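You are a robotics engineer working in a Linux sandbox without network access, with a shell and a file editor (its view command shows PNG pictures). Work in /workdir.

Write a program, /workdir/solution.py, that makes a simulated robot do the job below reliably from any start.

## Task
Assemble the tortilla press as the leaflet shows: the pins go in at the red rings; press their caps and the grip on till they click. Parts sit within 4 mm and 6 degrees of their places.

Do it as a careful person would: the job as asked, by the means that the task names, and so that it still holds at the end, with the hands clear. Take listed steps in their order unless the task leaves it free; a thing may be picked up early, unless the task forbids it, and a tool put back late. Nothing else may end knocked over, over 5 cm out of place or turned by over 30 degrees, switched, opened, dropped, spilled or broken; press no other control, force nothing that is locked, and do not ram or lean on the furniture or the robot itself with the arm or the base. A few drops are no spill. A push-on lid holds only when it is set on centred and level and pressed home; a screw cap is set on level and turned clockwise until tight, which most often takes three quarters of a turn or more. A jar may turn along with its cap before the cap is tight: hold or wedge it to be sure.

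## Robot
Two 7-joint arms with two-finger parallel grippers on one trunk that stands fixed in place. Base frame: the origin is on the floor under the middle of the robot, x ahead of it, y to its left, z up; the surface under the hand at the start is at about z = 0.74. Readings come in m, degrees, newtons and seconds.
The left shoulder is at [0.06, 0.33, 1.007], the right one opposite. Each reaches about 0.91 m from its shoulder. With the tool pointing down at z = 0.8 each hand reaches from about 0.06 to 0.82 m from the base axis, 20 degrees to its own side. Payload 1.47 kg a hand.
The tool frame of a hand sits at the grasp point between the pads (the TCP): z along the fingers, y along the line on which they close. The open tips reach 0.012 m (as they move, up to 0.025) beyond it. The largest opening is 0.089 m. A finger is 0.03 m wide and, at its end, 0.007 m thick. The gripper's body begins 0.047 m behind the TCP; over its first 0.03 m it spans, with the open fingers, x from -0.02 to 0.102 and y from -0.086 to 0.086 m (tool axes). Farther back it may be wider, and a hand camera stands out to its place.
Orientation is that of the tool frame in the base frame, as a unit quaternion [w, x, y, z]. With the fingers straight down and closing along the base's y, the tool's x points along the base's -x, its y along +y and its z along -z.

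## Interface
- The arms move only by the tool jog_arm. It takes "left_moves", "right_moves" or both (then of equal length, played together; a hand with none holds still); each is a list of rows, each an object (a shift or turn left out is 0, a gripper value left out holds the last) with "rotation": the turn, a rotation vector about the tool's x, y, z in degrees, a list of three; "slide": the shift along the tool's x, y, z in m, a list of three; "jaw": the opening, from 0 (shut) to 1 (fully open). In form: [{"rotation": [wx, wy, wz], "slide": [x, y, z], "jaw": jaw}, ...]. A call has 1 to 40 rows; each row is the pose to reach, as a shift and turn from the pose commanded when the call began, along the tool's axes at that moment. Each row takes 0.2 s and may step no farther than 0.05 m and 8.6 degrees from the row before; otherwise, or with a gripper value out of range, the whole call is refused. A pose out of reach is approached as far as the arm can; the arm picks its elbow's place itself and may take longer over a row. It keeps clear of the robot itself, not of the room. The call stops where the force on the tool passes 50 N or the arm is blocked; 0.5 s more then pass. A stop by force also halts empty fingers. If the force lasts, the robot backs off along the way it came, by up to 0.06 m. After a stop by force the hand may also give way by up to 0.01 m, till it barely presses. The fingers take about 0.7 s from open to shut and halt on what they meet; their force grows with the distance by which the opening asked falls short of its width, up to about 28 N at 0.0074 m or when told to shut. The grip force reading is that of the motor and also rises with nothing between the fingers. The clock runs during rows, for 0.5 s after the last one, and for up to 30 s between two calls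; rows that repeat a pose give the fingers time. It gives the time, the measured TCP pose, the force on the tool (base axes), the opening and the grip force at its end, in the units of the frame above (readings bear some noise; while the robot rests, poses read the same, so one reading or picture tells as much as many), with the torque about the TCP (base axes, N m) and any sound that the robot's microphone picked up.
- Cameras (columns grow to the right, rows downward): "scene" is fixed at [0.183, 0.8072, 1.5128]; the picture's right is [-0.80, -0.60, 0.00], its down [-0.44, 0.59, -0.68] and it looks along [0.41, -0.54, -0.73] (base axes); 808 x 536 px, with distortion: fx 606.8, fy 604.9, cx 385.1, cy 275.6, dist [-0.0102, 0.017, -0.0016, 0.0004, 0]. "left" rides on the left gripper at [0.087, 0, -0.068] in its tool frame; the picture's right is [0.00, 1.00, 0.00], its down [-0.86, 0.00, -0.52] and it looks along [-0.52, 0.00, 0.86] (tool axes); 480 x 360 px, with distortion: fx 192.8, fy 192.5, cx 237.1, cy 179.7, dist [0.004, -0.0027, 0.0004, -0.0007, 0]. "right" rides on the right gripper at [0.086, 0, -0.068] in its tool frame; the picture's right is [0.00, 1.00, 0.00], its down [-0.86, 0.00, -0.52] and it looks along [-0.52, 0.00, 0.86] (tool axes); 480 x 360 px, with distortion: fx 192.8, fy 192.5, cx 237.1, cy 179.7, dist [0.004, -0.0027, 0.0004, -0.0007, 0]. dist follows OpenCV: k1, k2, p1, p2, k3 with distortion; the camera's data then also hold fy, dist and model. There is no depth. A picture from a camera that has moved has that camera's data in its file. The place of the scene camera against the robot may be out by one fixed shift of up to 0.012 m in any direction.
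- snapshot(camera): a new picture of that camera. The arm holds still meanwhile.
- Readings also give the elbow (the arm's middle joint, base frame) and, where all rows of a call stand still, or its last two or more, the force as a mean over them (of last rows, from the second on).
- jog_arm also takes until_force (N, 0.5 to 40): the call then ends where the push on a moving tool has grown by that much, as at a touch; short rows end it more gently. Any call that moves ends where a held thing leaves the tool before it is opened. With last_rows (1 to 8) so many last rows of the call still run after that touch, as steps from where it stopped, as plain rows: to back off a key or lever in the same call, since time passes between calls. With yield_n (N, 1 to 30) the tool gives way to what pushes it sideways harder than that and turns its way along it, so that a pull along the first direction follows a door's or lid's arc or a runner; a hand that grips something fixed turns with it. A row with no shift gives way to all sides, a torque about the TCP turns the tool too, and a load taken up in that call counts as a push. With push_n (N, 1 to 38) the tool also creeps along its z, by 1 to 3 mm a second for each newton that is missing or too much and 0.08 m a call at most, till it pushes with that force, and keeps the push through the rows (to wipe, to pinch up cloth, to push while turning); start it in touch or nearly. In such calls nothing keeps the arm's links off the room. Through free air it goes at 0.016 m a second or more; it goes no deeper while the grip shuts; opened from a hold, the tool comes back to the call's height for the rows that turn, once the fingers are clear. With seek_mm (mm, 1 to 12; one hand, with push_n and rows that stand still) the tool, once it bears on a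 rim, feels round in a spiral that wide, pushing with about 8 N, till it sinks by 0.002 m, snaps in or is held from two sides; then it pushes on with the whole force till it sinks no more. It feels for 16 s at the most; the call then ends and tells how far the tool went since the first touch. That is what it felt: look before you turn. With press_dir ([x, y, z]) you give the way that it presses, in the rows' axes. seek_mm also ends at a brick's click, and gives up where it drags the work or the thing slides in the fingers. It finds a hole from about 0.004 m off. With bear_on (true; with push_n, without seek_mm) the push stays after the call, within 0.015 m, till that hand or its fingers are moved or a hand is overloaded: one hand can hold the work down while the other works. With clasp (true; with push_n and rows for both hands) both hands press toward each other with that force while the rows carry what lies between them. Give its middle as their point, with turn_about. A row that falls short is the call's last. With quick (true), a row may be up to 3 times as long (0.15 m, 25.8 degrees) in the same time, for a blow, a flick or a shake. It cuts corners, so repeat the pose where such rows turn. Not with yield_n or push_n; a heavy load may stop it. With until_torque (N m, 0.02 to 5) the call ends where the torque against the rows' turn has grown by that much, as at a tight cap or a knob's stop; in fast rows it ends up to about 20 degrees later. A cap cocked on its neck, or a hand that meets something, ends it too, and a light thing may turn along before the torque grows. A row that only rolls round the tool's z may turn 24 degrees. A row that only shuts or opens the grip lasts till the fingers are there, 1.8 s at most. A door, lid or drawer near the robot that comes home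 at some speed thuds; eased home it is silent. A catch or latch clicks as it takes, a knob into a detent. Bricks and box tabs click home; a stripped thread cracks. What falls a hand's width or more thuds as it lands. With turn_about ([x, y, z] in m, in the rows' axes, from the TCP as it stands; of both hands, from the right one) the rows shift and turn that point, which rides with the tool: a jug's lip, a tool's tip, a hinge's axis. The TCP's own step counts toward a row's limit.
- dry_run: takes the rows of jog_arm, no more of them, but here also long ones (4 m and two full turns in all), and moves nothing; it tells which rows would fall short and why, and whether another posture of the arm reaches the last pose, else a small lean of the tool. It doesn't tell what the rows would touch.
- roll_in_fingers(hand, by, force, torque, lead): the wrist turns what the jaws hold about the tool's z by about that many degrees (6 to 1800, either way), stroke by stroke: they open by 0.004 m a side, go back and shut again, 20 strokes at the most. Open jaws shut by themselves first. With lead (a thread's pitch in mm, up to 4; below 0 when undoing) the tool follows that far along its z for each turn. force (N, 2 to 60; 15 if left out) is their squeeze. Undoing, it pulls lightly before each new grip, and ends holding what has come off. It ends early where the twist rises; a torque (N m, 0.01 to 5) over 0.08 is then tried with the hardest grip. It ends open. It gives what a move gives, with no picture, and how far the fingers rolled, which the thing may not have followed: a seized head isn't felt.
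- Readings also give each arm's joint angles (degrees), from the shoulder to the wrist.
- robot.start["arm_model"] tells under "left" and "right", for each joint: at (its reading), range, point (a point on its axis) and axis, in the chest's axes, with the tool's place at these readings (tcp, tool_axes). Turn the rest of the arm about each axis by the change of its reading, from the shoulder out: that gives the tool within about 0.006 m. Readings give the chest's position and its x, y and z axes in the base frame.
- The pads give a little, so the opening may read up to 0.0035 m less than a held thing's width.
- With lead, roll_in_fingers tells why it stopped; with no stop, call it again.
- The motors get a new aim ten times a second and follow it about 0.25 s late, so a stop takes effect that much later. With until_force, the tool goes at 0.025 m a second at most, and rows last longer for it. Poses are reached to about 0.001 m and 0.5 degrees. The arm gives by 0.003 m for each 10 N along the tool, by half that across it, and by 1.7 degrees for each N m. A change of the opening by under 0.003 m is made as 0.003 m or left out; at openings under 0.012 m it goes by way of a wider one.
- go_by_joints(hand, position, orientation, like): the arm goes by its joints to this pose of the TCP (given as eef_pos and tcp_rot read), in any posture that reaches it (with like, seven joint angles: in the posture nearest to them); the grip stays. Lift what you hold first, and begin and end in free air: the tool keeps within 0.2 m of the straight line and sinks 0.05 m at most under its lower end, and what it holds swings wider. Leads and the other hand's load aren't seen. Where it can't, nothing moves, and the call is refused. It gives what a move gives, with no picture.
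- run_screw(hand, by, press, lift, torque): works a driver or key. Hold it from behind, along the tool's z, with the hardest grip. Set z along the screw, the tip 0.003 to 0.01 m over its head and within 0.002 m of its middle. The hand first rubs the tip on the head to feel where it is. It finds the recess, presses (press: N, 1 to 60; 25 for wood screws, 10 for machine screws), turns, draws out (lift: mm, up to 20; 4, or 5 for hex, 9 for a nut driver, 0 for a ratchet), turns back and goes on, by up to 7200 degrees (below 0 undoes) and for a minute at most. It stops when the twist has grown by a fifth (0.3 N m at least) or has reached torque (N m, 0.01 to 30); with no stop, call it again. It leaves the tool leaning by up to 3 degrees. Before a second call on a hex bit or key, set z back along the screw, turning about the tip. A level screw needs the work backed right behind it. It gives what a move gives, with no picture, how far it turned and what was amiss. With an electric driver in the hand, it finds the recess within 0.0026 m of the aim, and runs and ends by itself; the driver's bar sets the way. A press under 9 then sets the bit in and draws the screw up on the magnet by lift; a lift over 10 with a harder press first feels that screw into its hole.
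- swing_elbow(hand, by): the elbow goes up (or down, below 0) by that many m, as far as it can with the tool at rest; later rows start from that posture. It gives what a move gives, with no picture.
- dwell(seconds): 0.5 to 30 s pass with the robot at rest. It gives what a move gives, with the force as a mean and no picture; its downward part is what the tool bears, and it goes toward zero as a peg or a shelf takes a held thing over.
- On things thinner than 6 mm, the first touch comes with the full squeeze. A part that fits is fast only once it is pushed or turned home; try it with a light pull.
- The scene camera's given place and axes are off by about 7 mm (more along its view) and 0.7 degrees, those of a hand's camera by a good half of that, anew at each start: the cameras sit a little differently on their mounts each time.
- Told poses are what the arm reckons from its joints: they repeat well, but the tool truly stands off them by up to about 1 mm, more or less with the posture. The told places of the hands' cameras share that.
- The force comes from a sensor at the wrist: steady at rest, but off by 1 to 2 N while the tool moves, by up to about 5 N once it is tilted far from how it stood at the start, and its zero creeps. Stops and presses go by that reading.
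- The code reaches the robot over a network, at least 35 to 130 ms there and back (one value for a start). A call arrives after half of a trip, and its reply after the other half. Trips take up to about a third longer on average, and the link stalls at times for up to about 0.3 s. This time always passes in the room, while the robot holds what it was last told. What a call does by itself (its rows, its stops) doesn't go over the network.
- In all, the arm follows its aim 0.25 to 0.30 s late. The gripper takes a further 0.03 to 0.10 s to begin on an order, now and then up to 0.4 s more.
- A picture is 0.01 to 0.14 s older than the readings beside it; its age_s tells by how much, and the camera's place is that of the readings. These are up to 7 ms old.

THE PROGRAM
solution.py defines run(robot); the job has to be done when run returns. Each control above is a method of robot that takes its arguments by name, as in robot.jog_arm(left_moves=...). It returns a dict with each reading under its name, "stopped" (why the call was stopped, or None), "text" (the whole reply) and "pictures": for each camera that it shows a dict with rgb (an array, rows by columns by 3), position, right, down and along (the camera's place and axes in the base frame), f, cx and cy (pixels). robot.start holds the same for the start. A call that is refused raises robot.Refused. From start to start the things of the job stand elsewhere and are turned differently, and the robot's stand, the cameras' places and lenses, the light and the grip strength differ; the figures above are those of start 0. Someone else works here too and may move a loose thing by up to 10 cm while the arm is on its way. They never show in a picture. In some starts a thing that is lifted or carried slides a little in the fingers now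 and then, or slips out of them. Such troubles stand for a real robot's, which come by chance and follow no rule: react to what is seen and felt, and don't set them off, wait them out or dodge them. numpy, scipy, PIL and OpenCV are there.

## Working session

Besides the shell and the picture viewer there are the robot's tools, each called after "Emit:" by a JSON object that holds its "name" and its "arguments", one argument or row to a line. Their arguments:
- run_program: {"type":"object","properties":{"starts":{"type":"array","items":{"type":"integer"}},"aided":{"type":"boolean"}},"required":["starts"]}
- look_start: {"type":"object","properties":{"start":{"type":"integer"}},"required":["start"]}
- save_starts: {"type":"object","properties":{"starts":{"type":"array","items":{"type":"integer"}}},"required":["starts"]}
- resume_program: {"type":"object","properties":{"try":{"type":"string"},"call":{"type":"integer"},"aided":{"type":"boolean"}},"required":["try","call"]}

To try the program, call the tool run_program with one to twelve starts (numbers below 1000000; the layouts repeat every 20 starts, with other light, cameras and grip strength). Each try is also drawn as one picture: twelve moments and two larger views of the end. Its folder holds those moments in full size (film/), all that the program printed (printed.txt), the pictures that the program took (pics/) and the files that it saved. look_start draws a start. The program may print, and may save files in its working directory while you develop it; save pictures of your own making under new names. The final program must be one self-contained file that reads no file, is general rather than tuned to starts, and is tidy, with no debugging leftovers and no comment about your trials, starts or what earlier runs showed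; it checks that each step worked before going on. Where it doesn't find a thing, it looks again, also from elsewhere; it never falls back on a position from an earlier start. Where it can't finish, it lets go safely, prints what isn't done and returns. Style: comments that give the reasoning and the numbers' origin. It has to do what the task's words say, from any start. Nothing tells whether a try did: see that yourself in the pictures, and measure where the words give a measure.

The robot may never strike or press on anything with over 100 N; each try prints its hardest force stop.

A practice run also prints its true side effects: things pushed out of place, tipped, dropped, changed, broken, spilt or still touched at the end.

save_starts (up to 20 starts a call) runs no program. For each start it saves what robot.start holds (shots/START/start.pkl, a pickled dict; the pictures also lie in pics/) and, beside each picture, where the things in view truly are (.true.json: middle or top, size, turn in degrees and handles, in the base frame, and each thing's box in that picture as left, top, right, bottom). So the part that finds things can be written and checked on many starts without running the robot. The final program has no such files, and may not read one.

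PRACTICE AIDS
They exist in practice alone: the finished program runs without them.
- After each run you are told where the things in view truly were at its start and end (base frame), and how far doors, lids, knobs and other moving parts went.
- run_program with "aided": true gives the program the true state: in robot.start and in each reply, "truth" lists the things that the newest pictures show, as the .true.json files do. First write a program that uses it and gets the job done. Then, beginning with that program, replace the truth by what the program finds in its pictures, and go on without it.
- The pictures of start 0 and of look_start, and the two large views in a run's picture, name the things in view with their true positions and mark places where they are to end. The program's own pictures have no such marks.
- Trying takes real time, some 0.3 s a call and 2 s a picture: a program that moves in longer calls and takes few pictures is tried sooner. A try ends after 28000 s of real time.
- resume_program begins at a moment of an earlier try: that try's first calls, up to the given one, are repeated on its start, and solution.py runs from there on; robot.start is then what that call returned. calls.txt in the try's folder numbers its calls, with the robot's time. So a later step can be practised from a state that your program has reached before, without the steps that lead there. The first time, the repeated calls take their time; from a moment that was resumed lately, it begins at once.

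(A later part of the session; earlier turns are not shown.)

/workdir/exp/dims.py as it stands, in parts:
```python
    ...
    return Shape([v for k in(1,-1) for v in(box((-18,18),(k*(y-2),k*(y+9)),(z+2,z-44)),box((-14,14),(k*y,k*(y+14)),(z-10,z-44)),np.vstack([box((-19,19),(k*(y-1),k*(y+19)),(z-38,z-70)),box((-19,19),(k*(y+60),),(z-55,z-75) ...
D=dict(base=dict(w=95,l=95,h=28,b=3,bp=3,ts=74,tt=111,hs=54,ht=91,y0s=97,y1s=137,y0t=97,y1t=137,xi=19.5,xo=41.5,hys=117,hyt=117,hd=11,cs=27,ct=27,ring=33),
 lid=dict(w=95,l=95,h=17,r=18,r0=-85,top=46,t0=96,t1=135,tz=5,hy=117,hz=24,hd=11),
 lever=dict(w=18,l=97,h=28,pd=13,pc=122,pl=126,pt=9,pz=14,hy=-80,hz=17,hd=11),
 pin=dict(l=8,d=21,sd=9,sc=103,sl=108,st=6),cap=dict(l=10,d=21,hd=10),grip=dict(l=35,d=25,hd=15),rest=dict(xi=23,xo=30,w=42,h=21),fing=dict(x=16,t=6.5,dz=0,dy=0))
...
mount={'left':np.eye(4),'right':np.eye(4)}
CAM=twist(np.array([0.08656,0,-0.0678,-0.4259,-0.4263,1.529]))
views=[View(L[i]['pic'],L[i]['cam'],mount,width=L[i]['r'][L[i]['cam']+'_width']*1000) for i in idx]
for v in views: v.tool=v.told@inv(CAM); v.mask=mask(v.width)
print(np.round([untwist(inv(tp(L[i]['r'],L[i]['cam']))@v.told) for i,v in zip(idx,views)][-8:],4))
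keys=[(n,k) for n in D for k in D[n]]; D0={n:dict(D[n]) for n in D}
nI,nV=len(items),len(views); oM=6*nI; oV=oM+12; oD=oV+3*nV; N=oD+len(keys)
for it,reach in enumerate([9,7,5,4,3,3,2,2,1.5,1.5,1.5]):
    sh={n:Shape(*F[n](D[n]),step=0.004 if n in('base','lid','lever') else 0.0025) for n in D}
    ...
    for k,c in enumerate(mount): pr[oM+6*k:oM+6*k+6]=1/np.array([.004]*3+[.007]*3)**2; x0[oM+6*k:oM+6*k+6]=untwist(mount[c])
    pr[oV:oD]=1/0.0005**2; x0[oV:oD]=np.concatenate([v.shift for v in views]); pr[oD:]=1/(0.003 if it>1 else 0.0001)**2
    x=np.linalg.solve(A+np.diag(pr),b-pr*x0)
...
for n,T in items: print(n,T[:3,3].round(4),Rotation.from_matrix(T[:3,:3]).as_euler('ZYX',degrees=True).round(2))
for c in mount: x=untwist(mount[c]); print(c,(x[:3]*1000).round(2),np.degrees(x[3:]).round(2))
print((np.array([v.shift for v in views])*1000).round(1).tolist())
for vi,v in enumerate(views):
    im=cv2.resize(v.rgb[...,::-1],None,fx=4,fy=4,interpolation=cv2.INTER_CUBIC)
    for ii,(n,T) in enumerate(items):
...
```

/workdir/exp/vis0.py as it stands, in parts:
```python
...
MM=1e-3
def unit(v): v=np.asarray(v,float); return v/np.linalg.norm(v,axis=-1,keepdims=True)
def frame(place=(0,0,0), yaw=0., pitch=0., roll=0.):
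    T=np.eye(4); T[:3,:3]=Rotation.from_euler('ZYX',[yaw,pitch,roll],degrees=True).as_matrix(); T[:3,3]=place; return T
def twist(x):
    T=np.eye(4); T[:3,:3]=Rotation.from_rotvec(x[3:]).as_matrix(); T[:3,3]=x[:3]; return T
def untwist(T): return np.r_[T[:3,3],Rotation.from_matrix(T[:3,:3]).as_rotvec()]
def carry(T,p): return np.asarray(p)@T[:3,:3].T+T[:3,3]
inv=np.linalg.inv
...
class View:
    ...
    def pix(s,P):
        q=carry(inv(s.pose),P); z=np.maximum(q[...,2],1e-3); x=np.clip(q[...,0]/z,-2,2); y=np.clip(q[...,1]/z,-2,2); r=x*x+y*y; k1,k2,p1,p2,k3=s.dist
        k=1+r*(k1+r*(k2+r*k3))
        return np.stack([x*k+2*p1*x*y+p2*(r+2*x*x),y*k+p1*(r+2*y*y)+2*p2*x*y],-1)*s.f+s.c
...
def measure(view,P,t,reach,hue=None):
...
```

```bash
cd /workdir; cat >> exp/vis0.py <<'EOF'
CAM=twist(np.array([0.08645,0,-0.0680,-0.4262,-0.4265,1.5286]))
def finger_lines(x=14.8,t=7.4,tip=10.7,y=44.4):
    P=[];D=[];N=[]
    for k in(1,-1):
        for a,b,n,out in(((-x,y,tip-3),(-x,y,tip-33),14,(0,-1,0)),((-x+3,y,tip),(x-5,y,tip),8,(0,-1,0)),((x,y+2.5,tip),(x,y+t-1.5,tip),4,(0,0,1)),((x,y+t,tip-2),(x,y+t,tip-11),6,(0,1,0))):
            a,b,out=(np.array(v)*[1,k,1] for v in(a,b,out))
            P+=list(np.linspace(a,b,n)*MM); D+=[unit(b-a)]*n; N+=[out]*n
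    return np.array(P),np.array(D),np.array(N,float)
def finger_cal(views,**kw):
    import copy
    v=copy.copy(views[0]); v.img=np.max([w.img for w in views],0); v.told=CAM.copy(); v.mount={v.cam:np.eye(4)}; v.shift=np.zeros(3)
    P,D,N=finger_lines(**kw); g=cv2.GaussianBlur(np.log(v.img.mean(2)+20),(0,0),1.2)
    sh=np.stack(np.meshgrid(*[np.arange(-12,12.1,1.2)*MM]*3),-1).reshape(-1,1,3)
    u0=v.pix(P); tt=unit(v.pix(P+D*1e-4)-u0); n=np.c_[-tt[:,1],tt[:,0]]; n*=np.sign(((v.pix(P+N*1e-4)-u0)*n).sum(1))[:,None]
    u=v.pix(P-sh); f=lambda u: cv2.remap(g,u[...,0].astype(np.float32),u[...,1].astype(np.float32),1,borderMode=1)
    sc=np.clip(f(u+1.5*n)-f(u-1.5*n),-.5,.5).mean(1); v.shift=sh[sc.argmax(),0].copy()
    for reach in(3,2,1.5,1.5):
        u,nn,off,st=measure(v,P,D,reach); J=-np.stack([((v.pix(P+e*1e-5)-u)*nn).sum(1)/1e-5 for e in np.eye(3)],1); w=(st>12)/(1+(off/(.3*reach))**2)**2
        v.shift+=np.linalg.solve(J.T@(J*w[:,None]),J.T@(w*off))
    return CAM[:3,:3].T@v.shift,sc.max(),np.median(np.abs(off))
EOF
python3 - <<'EOF'
s=open('exp/dims.py').read()
s=s.replace("CAM=twist(np.array([0.08656,0,-0.0678,-0.4259,-0.4263,1.529]))\n","")
a=s.index("print(np.round([untwist(inv(tp"); b=s.index("keys=[")
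s=s[:a]+'''for c in mount:
    vs=[v for v in views if v.cam==c and v.width>88]
    if vs: x=finger_cal(vs); print('fingers',c,(x[0]*1000).round(2),x[1:]); mount[c][:3,3]=x[0]
'''+s[b:]
s=s.replace("pr[oV:oD]=1/0.0005**2","pr[oV:oD]=1/(0.00002 if it<5 else 0.0002)**2").replace("(0.003 if it>1 else 0.0001)","(0.003 if it>2 else 0.00005)").replace("[9,7,5,4,3,3,2,2,1.5,1.5,1.5]","[5,4,3,3,3,2,2,2,2,1.5,1.5,1.5]")
s=s.replace("39-90","30-90").replace("-14-90","-23-90").replace("28-90","19-90").replace("13-90","4-90").replace("hy=-80,hz=17","hy=-79,hz=14").replace("pd=13,pc=122,pl=126,pt=9","pd=12,pc=121,pl=126,pt=8").replace("b=3,bp=3","b=4,bp=4").replace("h=28,b=4","h=29,b=4")
open('exp/dims.py','w').write(s)
EOF
python3 exp/dims.py 0 | grep -v '^[0-9]' & python3 exp/dims.py 6 > tmp/o6.txt; wait; echo; cat tmp/o6.txt | grep -v '^[0-9]'
python3 - <<'EOF'
import sys,pickle; sys.path.insert(0,'exp')
from vis0 import *
X=[]
for i in range(20):
    s=pickle.load(open(f'shots/{i}/start.pkl','rb'))
    for c in('left','right'):
        x=finger_cal([View(s['pictures'][c],c,{c:np.eye(4)})]); X.append(np.r_[x[0]*1000,x[1:]])
X=np.array(X); print(X.round(1)[:,:3].T.tolist()); print(X.mean(0),X.std(0),X.min(0),X.max(0))
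EOF
```

```text
fingers left [ 0.73 -2.37 -2.07] (np.float32(0.5), np.float64(0.12038396298885345))
fingers right [2.79 2.15 4.34] (np.float32(0.49546593), np.float64(0.19484813511371613))
base {'w': 94.43, 'l': 93.99, 'h': 28.68, 'b': 4.1, 'bp': 3.81, 'ts': 74.19, 'tt': 110.78, 'hs': 54.64, 'ht': 91.26, 'y0s': 96.25, 'y1s': 136.23, 'y0t': 97.34, 'y1t': 137.16, 'xi': 19.68, 'xo': 41.21, 'hys': 115.62, 'hyt': 117.57, 'hd': 10.77, 'cs': 27.16, 'ct': 27.2, 'ring': 33.12}
lid {'w': 94.22, 'l': 94.45, 'h': 16.41, 'r': 17.64, 'r0': -84.44, 'top': 45.57, 't0': 96.3, 't1': 135.07, 'tz': 5.22, 'hy': 116.17, 'hz': 23.9, 'hd': 10.81}
lever {'w': 17.85, 'l': 96.98, 'h': 27.33, 'pd': 10.45, 'pc': 118.83, 'pl': 124.59, 'pt': 6.48, 'pz': 16.34, 'hy': -79.4, 'hz': 14.72, 'hd': 10.03}
pin {'l': 8.21, 'd': 20.57, 'sd': 9.63, 'sc': 101.93, 'sl': 106.53, 'st': 3.72}
cap {'l': 8.98, 'd': 20.92, 'hd': 9.87}
grip {'l': 34.29, 'd': 24.67, 'hd': 13.58}
rest {'xi': 21.98, 'xo': 30.03, 'w': 41.74, 'h': 20.88}
fing {'x': 16.0, 't': 6.5, 'dz': 0.0, 'dy': 0.0}
base [0.6342 0.2004 0.74  ] [-89.22   0.     0.  ]
lid [0.5761 0.4589 0.74  ] [-23.64  -0.     0.  ]
lever [0.718  0.0702 0.74  ] [-90.08   0.     0.  ]
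pin [ 0.4327 -0.1399  0.7605] [86.03 -0.    0.  ]
pin [ 0.4863 -0.1435  0.76  ] [86.3 -0.   0. ]
cap [ 0.5563 -0.0207  0.7505] [-59.89   0.    -0.  ]
cap [ 0.5379 -0.1194  0.7505] [-113.18   -0.     -0.  ]
grip [6.727e-01 1.000e-04 7.525e-01] [-155.08    0.     -0.  ]
rest [ 0.463  -0.0886  0.74  ] [-93.78   0.    -0.  ]
left [ 0.82 -2.77 -2.31] [-0.3   0.06 -0.11]
right [2.92 1.75 3.93] [-0.25 -0.01  0.03]
[[0.4, -0.0, 0.4], [0.5, -0.1, 0.4], [0.3, 0.1, 0.2], [0.3, -0.1, 0.2], [0.4, 0.1, -0.1], [-0.1, 0.2, -0.2], [0.3, -0.2, 0.3], [0.5, -0.1, 0.1], [0.4, 0.2, 0.1], [0.4, 0.1, 0.0], [0.5, -0.2, -0.0], [-0.1, 0.0, -0.1], [-0.1, 0.3, -0.3], [0.1, 0.2, -0.1], [0.2, 0.3, -0.1], [-0.3, -0.3, -0.3], [-0.9, -0.2, -0.8], [0.1, -0.1, -0.1], [0.0, -0.2, -0.1], [0.1, 0.2, -0.4], [-0.1, -0.4, 0.2], [0.0, 0.3, -0.0], [-0.4, 0.0, 0.0], [-0.1, 0.3, -0.1], [-0.1, 0.2, -0.0], [-0.3, -0.1, -0.3], [-0.5, 0.7, 0.1], [-0.2, 0.4, -0.2], [-0.4, -1.0, -0.6], [-0.2, -0.4, 0.2], [-0.4, -0.1, -0.0], [-0.5, 0.2, 0.5], [0.0, -0.2, -0.1]]
left {'x': 14.96, 't': 7.34, 'dz': -2.02, 'dy': -0.26}
right {'x': 16.4, 't': 5.21, 'dz': -0.01, 'dy': 0.95}

fingers right [-0.69 -2.42 -6.86] (np.float32(0.5), np.float64(0.13546666502952576))
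base {'w': 94.7, 'l': 94.53, 'h': 28.78, 'b': 4.42, 'bp': 3.76, 'ts': 74.28, 'tt': 110.59, 'hs': 54.47, 'ht': 90.93, 'y0s': 97.03, 'y1s': 136.73, 'y0t': 97.06, 'y1t': 137.15, 'xi': 19.67, 'xo': 41.45, 'hys': 116.5, 'hyt': 117.43, 'hd': 11.11, 'cs': 26.89, 'ct': 27.23, 'ring': 33.2}
lid {'w': 95.65, 'l': 95.41, 'h': 16.34, 'r': 17.73, 'r0': -87.98, 'top': 44.84, 't0': 95.08, 't1': 133.18, 'tz': 4.06, 'hy': 114.56, 'hz': 24.02, 'hd': 9.99}
lever {'w': 17.72, 'l': 97.07, 'h': 27.23, 'pd': 11.55, 'pc': 122.91, 'pl': 125.71, 'pt': 7.8, 'pz': 15.17, 'hy': -79.47, 'hz': 14.35, 'hd': 11.21}
pin {'l': 8.31, 'd': 21.15, 'sd': 9.87, 'sc': 101.95, 'sl': 106.95, 'st': 5.65}
cap {'l': 9.1, 'd': 21.1, 'hd': 10.22}
grip {'l': 34.24, 'd': 24.85, 'hd': 14.62}
rest {'xi': 22.16, 'xo': 29.86, 'w': 41.83, 'h': 20.75}
fing {'x': 16.0, 't': 6.5, 'dz': 0.0, 'dy': 0.0}
base [0.639  0.1468 0.74  ] [-86.5   0.    0. ]
lid [0.637  0.4664 0.74  ] [146.08   0.    -0.  ]
lever [ 0.6105 -0.0017  0.74  ] [-85.54   0.    -0.  ]
pin [ 0.5158 -0.2152  0.7595] [75.57 -0.   -0.  ]
pin [ 0.5682 -0.2286  0.7594] [75.68  0.    0.  ]
cap [ 0.5833 -0.0938  0.7505] [-71.39   0.     0.  ]
cap [ 0.7257 -0.1715  0.7505] [-86.4   0.    0. ]
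grip [ 0.7649 -0.1112  0.7525] [-174.08    0.      0.  ]
rest [ 0.5554 -0.1698  0.74  ] [-104.33   -0.     -0.  ]
left [0. 0. 0.] [0. 0. 0.]
right [-0.69 -1.93 -7.55] [0.28 0.16 0.21]
[[0.4, 0.1, 0.4], [-0.0, -0.0, -0.1], [-0.0, -0.0, -0.1], [-0.1, 0.1, 0.2], [0.1, -0.0, 0.1], [0.1, 0.1, -0.0], [-0.2, -0.1, 0.1], [-0.0, 0.1, -0.0], [-0.2, 0.2, -0.5], [-0.0, 0.0, -0.0], [0.1, 0.1, -0.1], [0.0, -0.2, -0.2], [0.1, -0.1, -0.1], [-0.4, -0.0, 0.2], [-0.0, 0.0, 0.2], [0.1, -0.0, -0.2], [0.1, -0.2, -0.2]]
right {'x': 14.79, 't': 7.53, 'dz': -1.24, 'dy': 0.04}
[[0.7, 2.8, 1.4, -0.1, 4.9, 3.0, 2.6, -1.1, 3.5, 3.1, -2.4, -1.5, -0.7, -0.7, 3.7, -0.8, 0.2, 2.3, -4.8, 2.6, -1.3, 2.3, 5.4, 5.6, -3.8, -2.7, -1.0, -1.7, -0.4, -1.1, 2.9, -2.5, -2.3, -1.0, 2.6, 0.4, 1.4, -5.6, 0.4, -4.9], [-2.4, 2.2, 3.2, -4.9, 0.8, -2.0, -0.9, -4.2, 1.4, -0.6, 2.5, 1.4, -0.4, -2.4, -6.0, -3.3, -1.1, 2.4, 3.5, 2.3, 2.2, -4.1, -0.0, -2.2, 0.2, 2.3, 0.2, 2.7, -7.2, -0.3, -1.3, 2.9, 1.9, -4.7, -1.5, -6.1, 4.5, -1.4, 1.9, -0.6], [-2.0, 4.3, -0.7, 1.4, 1.6, 2.2, -5.3, 11.1, 6.2, 3.6, 8.3, 5.4, -3.0, -6.9, -4.0, -4.2, 2.2, 5.2, 3.6, -3.0, -6.4, 4.3, 1.4, 2.7, 6.8, -2.5, 1.2, -6.2, 6.5, -1.7, -4.6, 3.6, -7.2, 1.8, -7.5, -5.3, 0.2, -5.6, 3.1, -0.3]]
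[ 0.28453924 -0.47261139  0.26106144  0.48902195  0.15282738] [2.77342972 2.90922649 4.72736727 0.01112945 0.06075627] [-5.63922653 -7.15597439 -7.46832418  0.45901757  0.06735807] [ 5.56161344  4.50612377 11.11985913  0.5         0.31713773]
```

```bash
cd /workdir; python3 - <<'EOF'
import cv2,numpy as np,pickle,sys
sys.path.insert(0,'exp')
from vis0 import *
mount,items,D=pickle.load(open('tmp/dimsd4.pkl','rb')); L=pickle.load(open('runs/004_start6/log.pkl','rb'))['log']
out=[]
for i,k,p,r in[(3,5,(0,0,0),30),(5,5,(0,0,0),30),(7,6,(0,0,0),30),(16,5,(0,0,0),30),(8,7,(0,0,0),55),(2,7,(0,0,0),45),(9,4,(0,0,0),30),(9,4,(.1,0,0),30),(14,2,(0,.11,.014),35),(12,2,(0,-.08,.014),35)]:
    v=View(L[i]['pic'],'right',mount); u=v.pix(carry(items[k][1],np.array([p])))[0].astype(int)
    for f,s in((f'tmp/d4/o{i}.png',4),):
        im=cv2.copyMakeBorder(cv2.imread(f),r*s,r*s,r*s,r*s,0)[u[1]*s:(u[1]+2*r)*s,u[0]*s:(u[0]+2*r)*s]
        out.append(cv2.resize(((im/255.)**.65*255).astype(np.uint8),(300,300),interpolation=cv2.INTER_CUBIC))
cv2.imwrite('tmp/a.png',np.vstack([np.hstack(out[:5]),np.hstack(out[5:])]))
EOF
```

```text
(no output)
```

View /workdir/tmp/a.png

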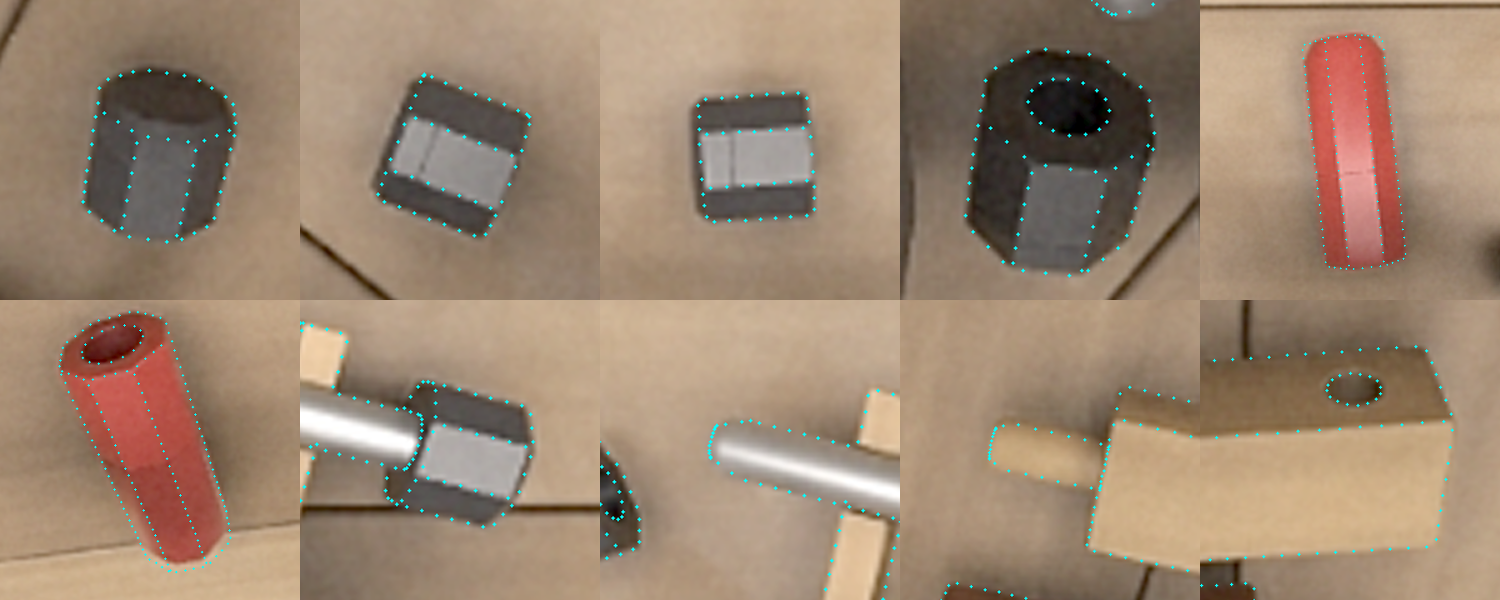

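```bash
cd /workdir; cat > exp/col2.py <<'EOF'
import sys,pickle,json; sys.path.insert(0,'exp')
from vis0 import *
S={k:[] for k in('table','lid','lever','base','grip','cap','steel','leaf')}; refs=[]
rng=np.random.default_rng(0)
for i in range(20):
    s=pickle.load(open(f'shots/{i}/start.pkl','rb')); th={}
    for c in('scene','left','right'):
        for t in json.load(open(f'shots/{i}/pics/000_{c}.true.json'))['things']: th[t['name'],tuple(t['centre'])]=t
    for c in('left','right'):
        m={c:np.eye(4)}; v=View(s['pictures'][c],c,m); m[c][:3,3]=finger_cal([v])[0]
        im=cv2.GaussianBlur(v.rgb.astype(np.float32),(0,0),0.8); L=np.log(im+8); F=np.dstack([L[...,0]-L[...,1],L[...,1]-L[...,2],L[...,1]])
        def get(P):
            u=v.pix(P); k=(u>3).all(1)&(u[:,0]<476)&((u[:,1]<205)|((u[:,1]<315)&(np.abs(u[:,0]-237)<55))); u=u[k].round().astype(int); return F[u[:,1],u[:,0]]
        f=get(np.c_[rng.uniform(.45,.75,3000),rng.uniform(-.2,.55,3000),np.full(3000,.74)]); k=(f[:,0]>.1)&(f[:,0]<.35)&(f[:,1]>.15)&(f[:,1]<.5); ref=np.median(f[k],0); refs.append(ref)
        P=np.c_[rng.uniform(.46,.72,3000),rng.uniform(-.2,.55,3000),np.full(3000,.74)]
        for (n,p),t in th.items(): P=P[np.hypot(*(P[:,:2]-p[:2]).T)>max(t['size'])*.62+.04]
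        S['table'].append(get(P)-ref)
        for (n,p),t in th.items():
            T=frame(p,t['yaw']); U=lambda a,b,z: carry(T,np.c_[rng.uniform(-a,a,100),rng.uniform(-b,b,100),np.full(100,z)])
            if n=='press lid': S['lid'].append(get(U(.08,.06,-.006))-ref)
            if n=='press lever': S['lever'].append(get(U(.01,.07,.012))-ref)
            if n=='press base': S['base'].append(get(U(.08,.08,-.027))-ref)
            if n=='lever grip': S['grip'].append(get(U(.005,.025,.003))-ref)
            if n=='end cap': S['cap'].append(get(U(.004,.004,.002))-ref)
            if n=='hinge pin': S['steel'].append(get(carry(frame((0,0,0)),U(.03,.0015,0)))-ref)
            if 'leaflet' in n and i<20 and c=='left': pass
    for (n,p),t in th.items():
        if 'leaflet' in n: print(i,t['centre'],t['size'],t['yaw'])
np.set_printoptions(precision=2,suppress=True,linewidth=150)
print('ref',np.min(refs,0),np.max(refs,0))
for k,v in S.items():
    if v: f=np.vstack(v); print(k,len(f)); print(np.percentile(f,[1,5,25,50,75,95,99],axis=0).T)
img=np.full((700,900,3),255,np.uint8)
for k,col in dict(table=(0,160,0),lid=(0,160,255),lever=(255,0,255),base=(0,0,120),grip=(0,0,255),cap=(0,0,0),steel=(255,100,0)).items():
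    f=np.vstack(S[k]); f=f[rng.choice(len(f),2500)]
    for a,b,_ in f: cv2.circle(img,(int(250+a*600),int(350-b*800)),1,col,-1)
cv2.imwrite('tmp/a.png',img)
EOF
python3 exp/col2.py
```

```text
ref [0.15 0.2  4.66] [0.24 0.36 5.14]
table 2135
[[-0.06 -0.03 -0.01 -0.01  0.    0.01  0.02]
 [-0.11 -0.03 -0.01 -0.01  0.    0.02  0.02]
 [-0.41 -0.13 -0.03  0.04  0.09  0.15  0.18]]
lid 1672
[[-0.07 -0.01 -0.    0.01  0.02  0.11  0.14]
 [ 0.04  0.05  0.07  0.08  0.09  0.2   0.24]
 [-0.47 -0.36  0.17  0.24  0.29  0.35  0.38]]
lever 1711
[[-0.09 -0.02  0.    0.01  0.02  0.03  0.04]
 [ 0.04  0.06  0.07  0.08  0.09  0.11  0.11]
 [ 0.14  0.17  0.22  0.26  0.29  0.34  0.36]]
base 2896
[[ 0.17  0.2   0.22  0.24  0.26  0.28  0.55]
 [-0.09 -0.07 -0.03 -0.01  0.01  0.04  0.1 ]
 [-1.08 -0.43 -0.34 -0.3  -0.26 -0.2  -0.16]]
grip 2222
[[ 0.51  0.65  0.81  0.86  0.89  0.93  0.95]
 [-0.23 -0.19 -0.14 -0.13 -0.11 -0.07 -0.04]
 [-0.95 -0.85 -0.74 -0.69 -0.63 -0.47 -0.33]]
cap 5614
[[-0.18 -0.17 -0.16 -0.15 -0.13 -0.08 -0.04]
 [-0.28 -0.27 -0.25 -0.24 -0.21 -0.15 -0.09]
 [-1.04 -0.83 -0.69 -0.61 -0.53 -0.44 -0.32]]
steel 8000
[[-0.19 -0.19 -0.17 -0.15 -0.13 -0.09 -0.05]
 [-0.28 -0.26 -0.24 -0.22 -0.19 -0.13 -0.08]
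 [-0.26 -0.11  0.1   0.22  0.31  0.41  0.46]]
```

View /workdir/tmp/a.png

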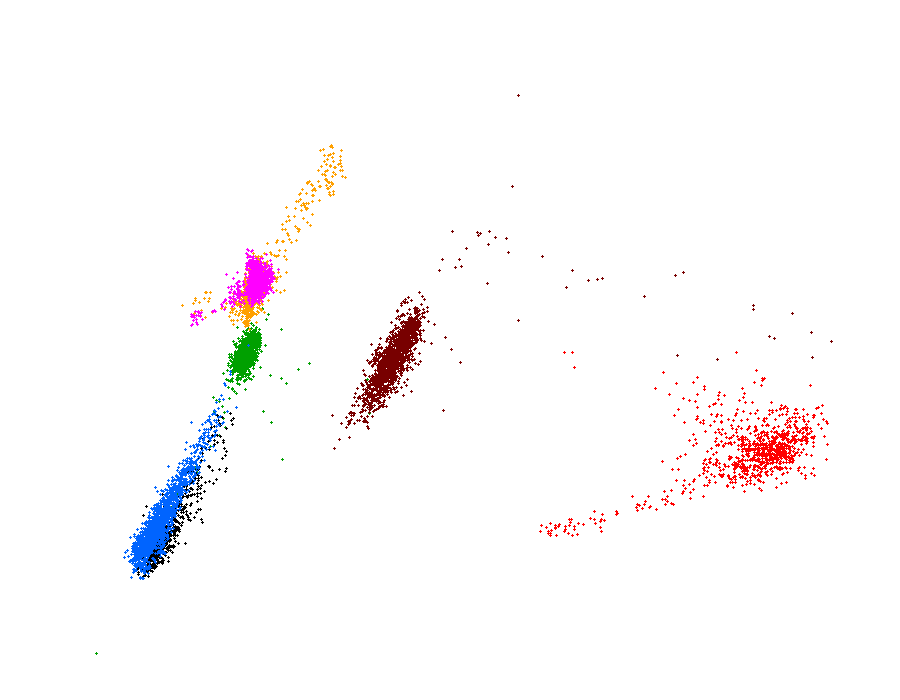

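```bash
cd /workdir; cat > exp/k1.py <<'EOF'
import sys,pickle; sys.path.insert(0,'exp')
from vis0 import *
def tp(r,h):
    w,x,y,z=r[h+'_tcp_rot']; T=np.eye(4); T[:3,:3]=Rotation.from_quat([x,y,z,w]).as_matrix(); T[:3,3]=r[h+'_eef_pos']; return T
def post(T,sg,reg):
    S=np.array([0.06,0.33*sg,1.007]); z=T[:3,2]; F=T[:3,3]-0.247*z-S
    flat=lambda v: v-(v@z)*z
    r0=unit(flat(F)); r=r0
    for _ in range(3):
        W=F-0.076*r; d=np.linalg.norm(W); g=np.arccos(np.clip((d*d+.3512**2-.2977**2)/(2*d*.3512),-1,1))
        pitch=np.arcsin(W[2]/d)-g-np.radians(12.75); f=np.r_[unit(W[:2])*np.cos(pitch),np.sin(pitch)]
        r=unit(flat(f)+reg*r0)
    return d,np.degrees(np.arctan2(-T[:3,1]@r,T[:3,0]@r)),np.degrees(np.arcsin(flat(f)@r0))
Q=pickle.load(open('runs/003_start0/log.pkl','rb'))['q']+pickle.load(open('runs/004_start6/log.pkl','rb'))['q']
seen=set()
for r in Q:
    for h,sg in(('left',1),('right',-1)):
        q=r[h+'_joint angles']; k=(h,round(q[6]/6),round(q[3]/6))
        if k in seen: continue
        seen.add(k); d,t,b=post(tp(r,h),sg,0.35)
        if len(seen)%2: print(h[0],f'd {d:.3f} J4 {q[3]:6.1f} | J7 est {-sg*t:6.0f} act {q[6]:6.0f} | bend {b:4.0f} J6 {q[5]:4.0f} J5 {q[4]:4.0f} J3 {q[2]:4.0f}')
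X=[]
for i in range(20):
    s=pickle.load(open(f'shots/{i}/start.pkl','rb'))
    for c in('left','right'): X.append(untwist(inv(tp(s,c))@View(s['pictures'][c],c,{}).told))
print(np.mean(X,0),np.std(X,0))
mount,items,D=pickle.load(open('tmp/dimsd3.pkl','rb')); L=pickle.load(open('runs/003_start0/log.pkl','rb'))['log']
x,y=np.meshgrid(np.arange(1.1,0.3,-.002),np.arange(.9,-.5,-.002),indexing='ij'); out=[]
for i in(5,12):
    v=View(L[i]['pic'],'left',mount); u=v.pix(np.dstack([x,y,x*0+.74])).astype(np.float32); im=cv2.remap(v.rgb[...,::-1],u[...,0],u[...,1],1)
    for a in np.arange(.4,1.1,.1): cv2.line(im,(0,int((1.1-a)/.002)),(700,int((1.1-a)/.002)),(255,255,0),1)
    for a in np.arange(-.4,.9,.2): cv2.line(im,(int((.9-a)/.002),0),(int((.9-a)/.002),400),(255,255,0),1)
    out.append(im)
s=pickle.load(open('shots/0/start.pkl','rb')); v=View(s['pictures']['scene'],'scene',{'scene':np.eye(4)}); u=v.pix(np.dstack([x,y,x*0+.74])).astype(np.float32)
cv2.imwrite('tmp/a.png',np.hstack(out))
for lean in(.09,.1,.11,.12): print(lean,v.pix(np.array([[.8+lean,.63,1.005],[.8+lean,.21,1.005],[.8,.63,.74]])).round().tolist())
EOF
python3 exp/k1.py
```

```text
l d 0.444 J4  116.5 | J7 est   -169 act   -153 | bend   78 J6   81 J5  -18 J3  -47
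l d 0.496 J4  103.4 | J7 est   -165 act   -168 | bend   74 J6   74 J5    4 J3  -60
l d 0.566 J4   81.3 | J7 est   -124 act   -129 | bend   79 J6   81 J5   15 J3  -16
l d 0.489 J4  104.6 | J7 est    -42 act    -50 | bend   48 J6   51 J5   24 J3  -30
l d 0.545 J4   89.1 | J7 est     61 act     53 | bend   64 J6   64 J5    6 J3  -33
l d 0.412 J4  124.0 | J7 est     77 act     72 | bend   54 J6   59 J5   24 J3  -39
l d 0.552 J4   85.9 | J7 est     26 act     14 | bend   68 J6   70 J5   21 J3  -40
l d 0.530 J4   93.4 | J7 est    -60 act    -69 | bend   66 J6   67 J5   13 J3  -31
l d 0.450 J4  111.5 | J7 est    174 act   -150 | bend   60 J6   81 J5  -52 J3   96
r d 0.402 J4  126.5 | J7 est   -155 act   -144 | bend   60 J6   61 J5  -15 J3  -62
r d 0.450 J4  114.0 | J7 est   -154 act   -173 | bend   55 J6   61 J5   31 J3  -52
r d 0.451 J4  113.1 | J7 est   -105 act   -131 | bend   46 J6   55 J5   37 J3  -60
r d 0.502 J4  100.0 | J7 est    -32 act    -63 | bend   67 J6   76 J5   35 J3  -71
r d 0.400 J4  122.3 | J7 est     -8 act    -47 | bend   29 J6   52 J5   62 J3  -77
r d 0.481 J4  101.7 | J7 est     39 act    -20 | bend   14 J6   37 J5   75 J3  -68
r d 0.647 J4   21.7 | J7 est     93 act     82 | bend   84 J6   94 J5   60 J3  -66
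r d 0.399 J4  121.7 | J7 est    102 act     70 | bend   26 J6   66 J5   80 J3  -76
r d 0.446 J4  114.4 | J7 est     30 act      3 | bend   68 J6   78 J5   34 J3 -105
l d 0.415 J4  122.5 | J7 est    -77 act    -56 | bend   53 J6   58 J5  -28 J3   83
l d 0.330 J4  140.9 | J7 est    -74 act    -51 | bend   38 J6   44 J5  -31 J3   92
l d 0.414 J4  123.4 | J7 est    -30 act    -13 | bend   66 J6   69 J5  -20 J3  118
r d 0.436 J4  118.8 | J7 est   -147 act   -139 | bend   83 J6   84 J5   -9 J3  -22
r d 0.452 J4  114.4 | J7 est   -133 act   -146 | bend   45 J6   47 J5   19 J3  -36
r d 0.502 J4  100.6 | J7 est    -95 act   -112 | bend   47 J6   52 J5   28 J3  -37
r d 0.376 J4  126.3 | J7 est    -36 act    -73 | bend    5 J6   21 J5   71 J3  -40
r d 0.462 J4  113.0 | J7 est     55 act     48 | bend   27 J6   26 J5  -13 J3  -37
r d 0.517 J4   97.9 | J7 est     38 act     26 | bend   13 J6   12 J5   -1 J3  -19
r d 0.501 J4  101.5 | J7 est     88 act     76 | bend   48 J6   49 J5   17 J3  -24
r d 0.500 J4  101.4 | J7 est    113 act    101 | bend   45 J6   49 J5   28 J3  -24
r d 0.648 J4   23.1 | J7 est    102 act     98 | bend   85 J6   88 J5   14 J3  -22
r d 0.486 J4  106.0 | J7 est     96 act    106 | bend   57 J6   58 J5  -14 J3   36
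r d 0.507 J4  100.5 | J7 est     86 act     91 | bend   52 J6   53 J5   -7 J3   12
r d 0.360 J4  134.9 | J7 est     83 act     74 | bend   27 J6   32 J5   42 J3   12
r d 0.452 J4  114.6 | J7 est     95 act     93 | bend   41 J6   44 J5   27 J3   17
[ 8.67210977e-02 -2.78711932e-05 -6.78382994e-02 -4.25692556e-01
 -4.25992154e-01  1.52858311e+00] [0.00029825 0.00032302 0.00032137 0.001188   0.00111183 0.00118491]
0.09 [[18.0, 220.0], [257.0, 81.0], [129.0, 374.0]]
0.1 [[13.0, 216.0], [253.0, 79.0], [129.0, 374.0]]
0.11 [[9.0, 213.0], [249.0, 78.0], [129.0, 374.0]]
0.12 [[5.0, 210.0], [244.0, 76.0], [129.0, 374.0]]
```

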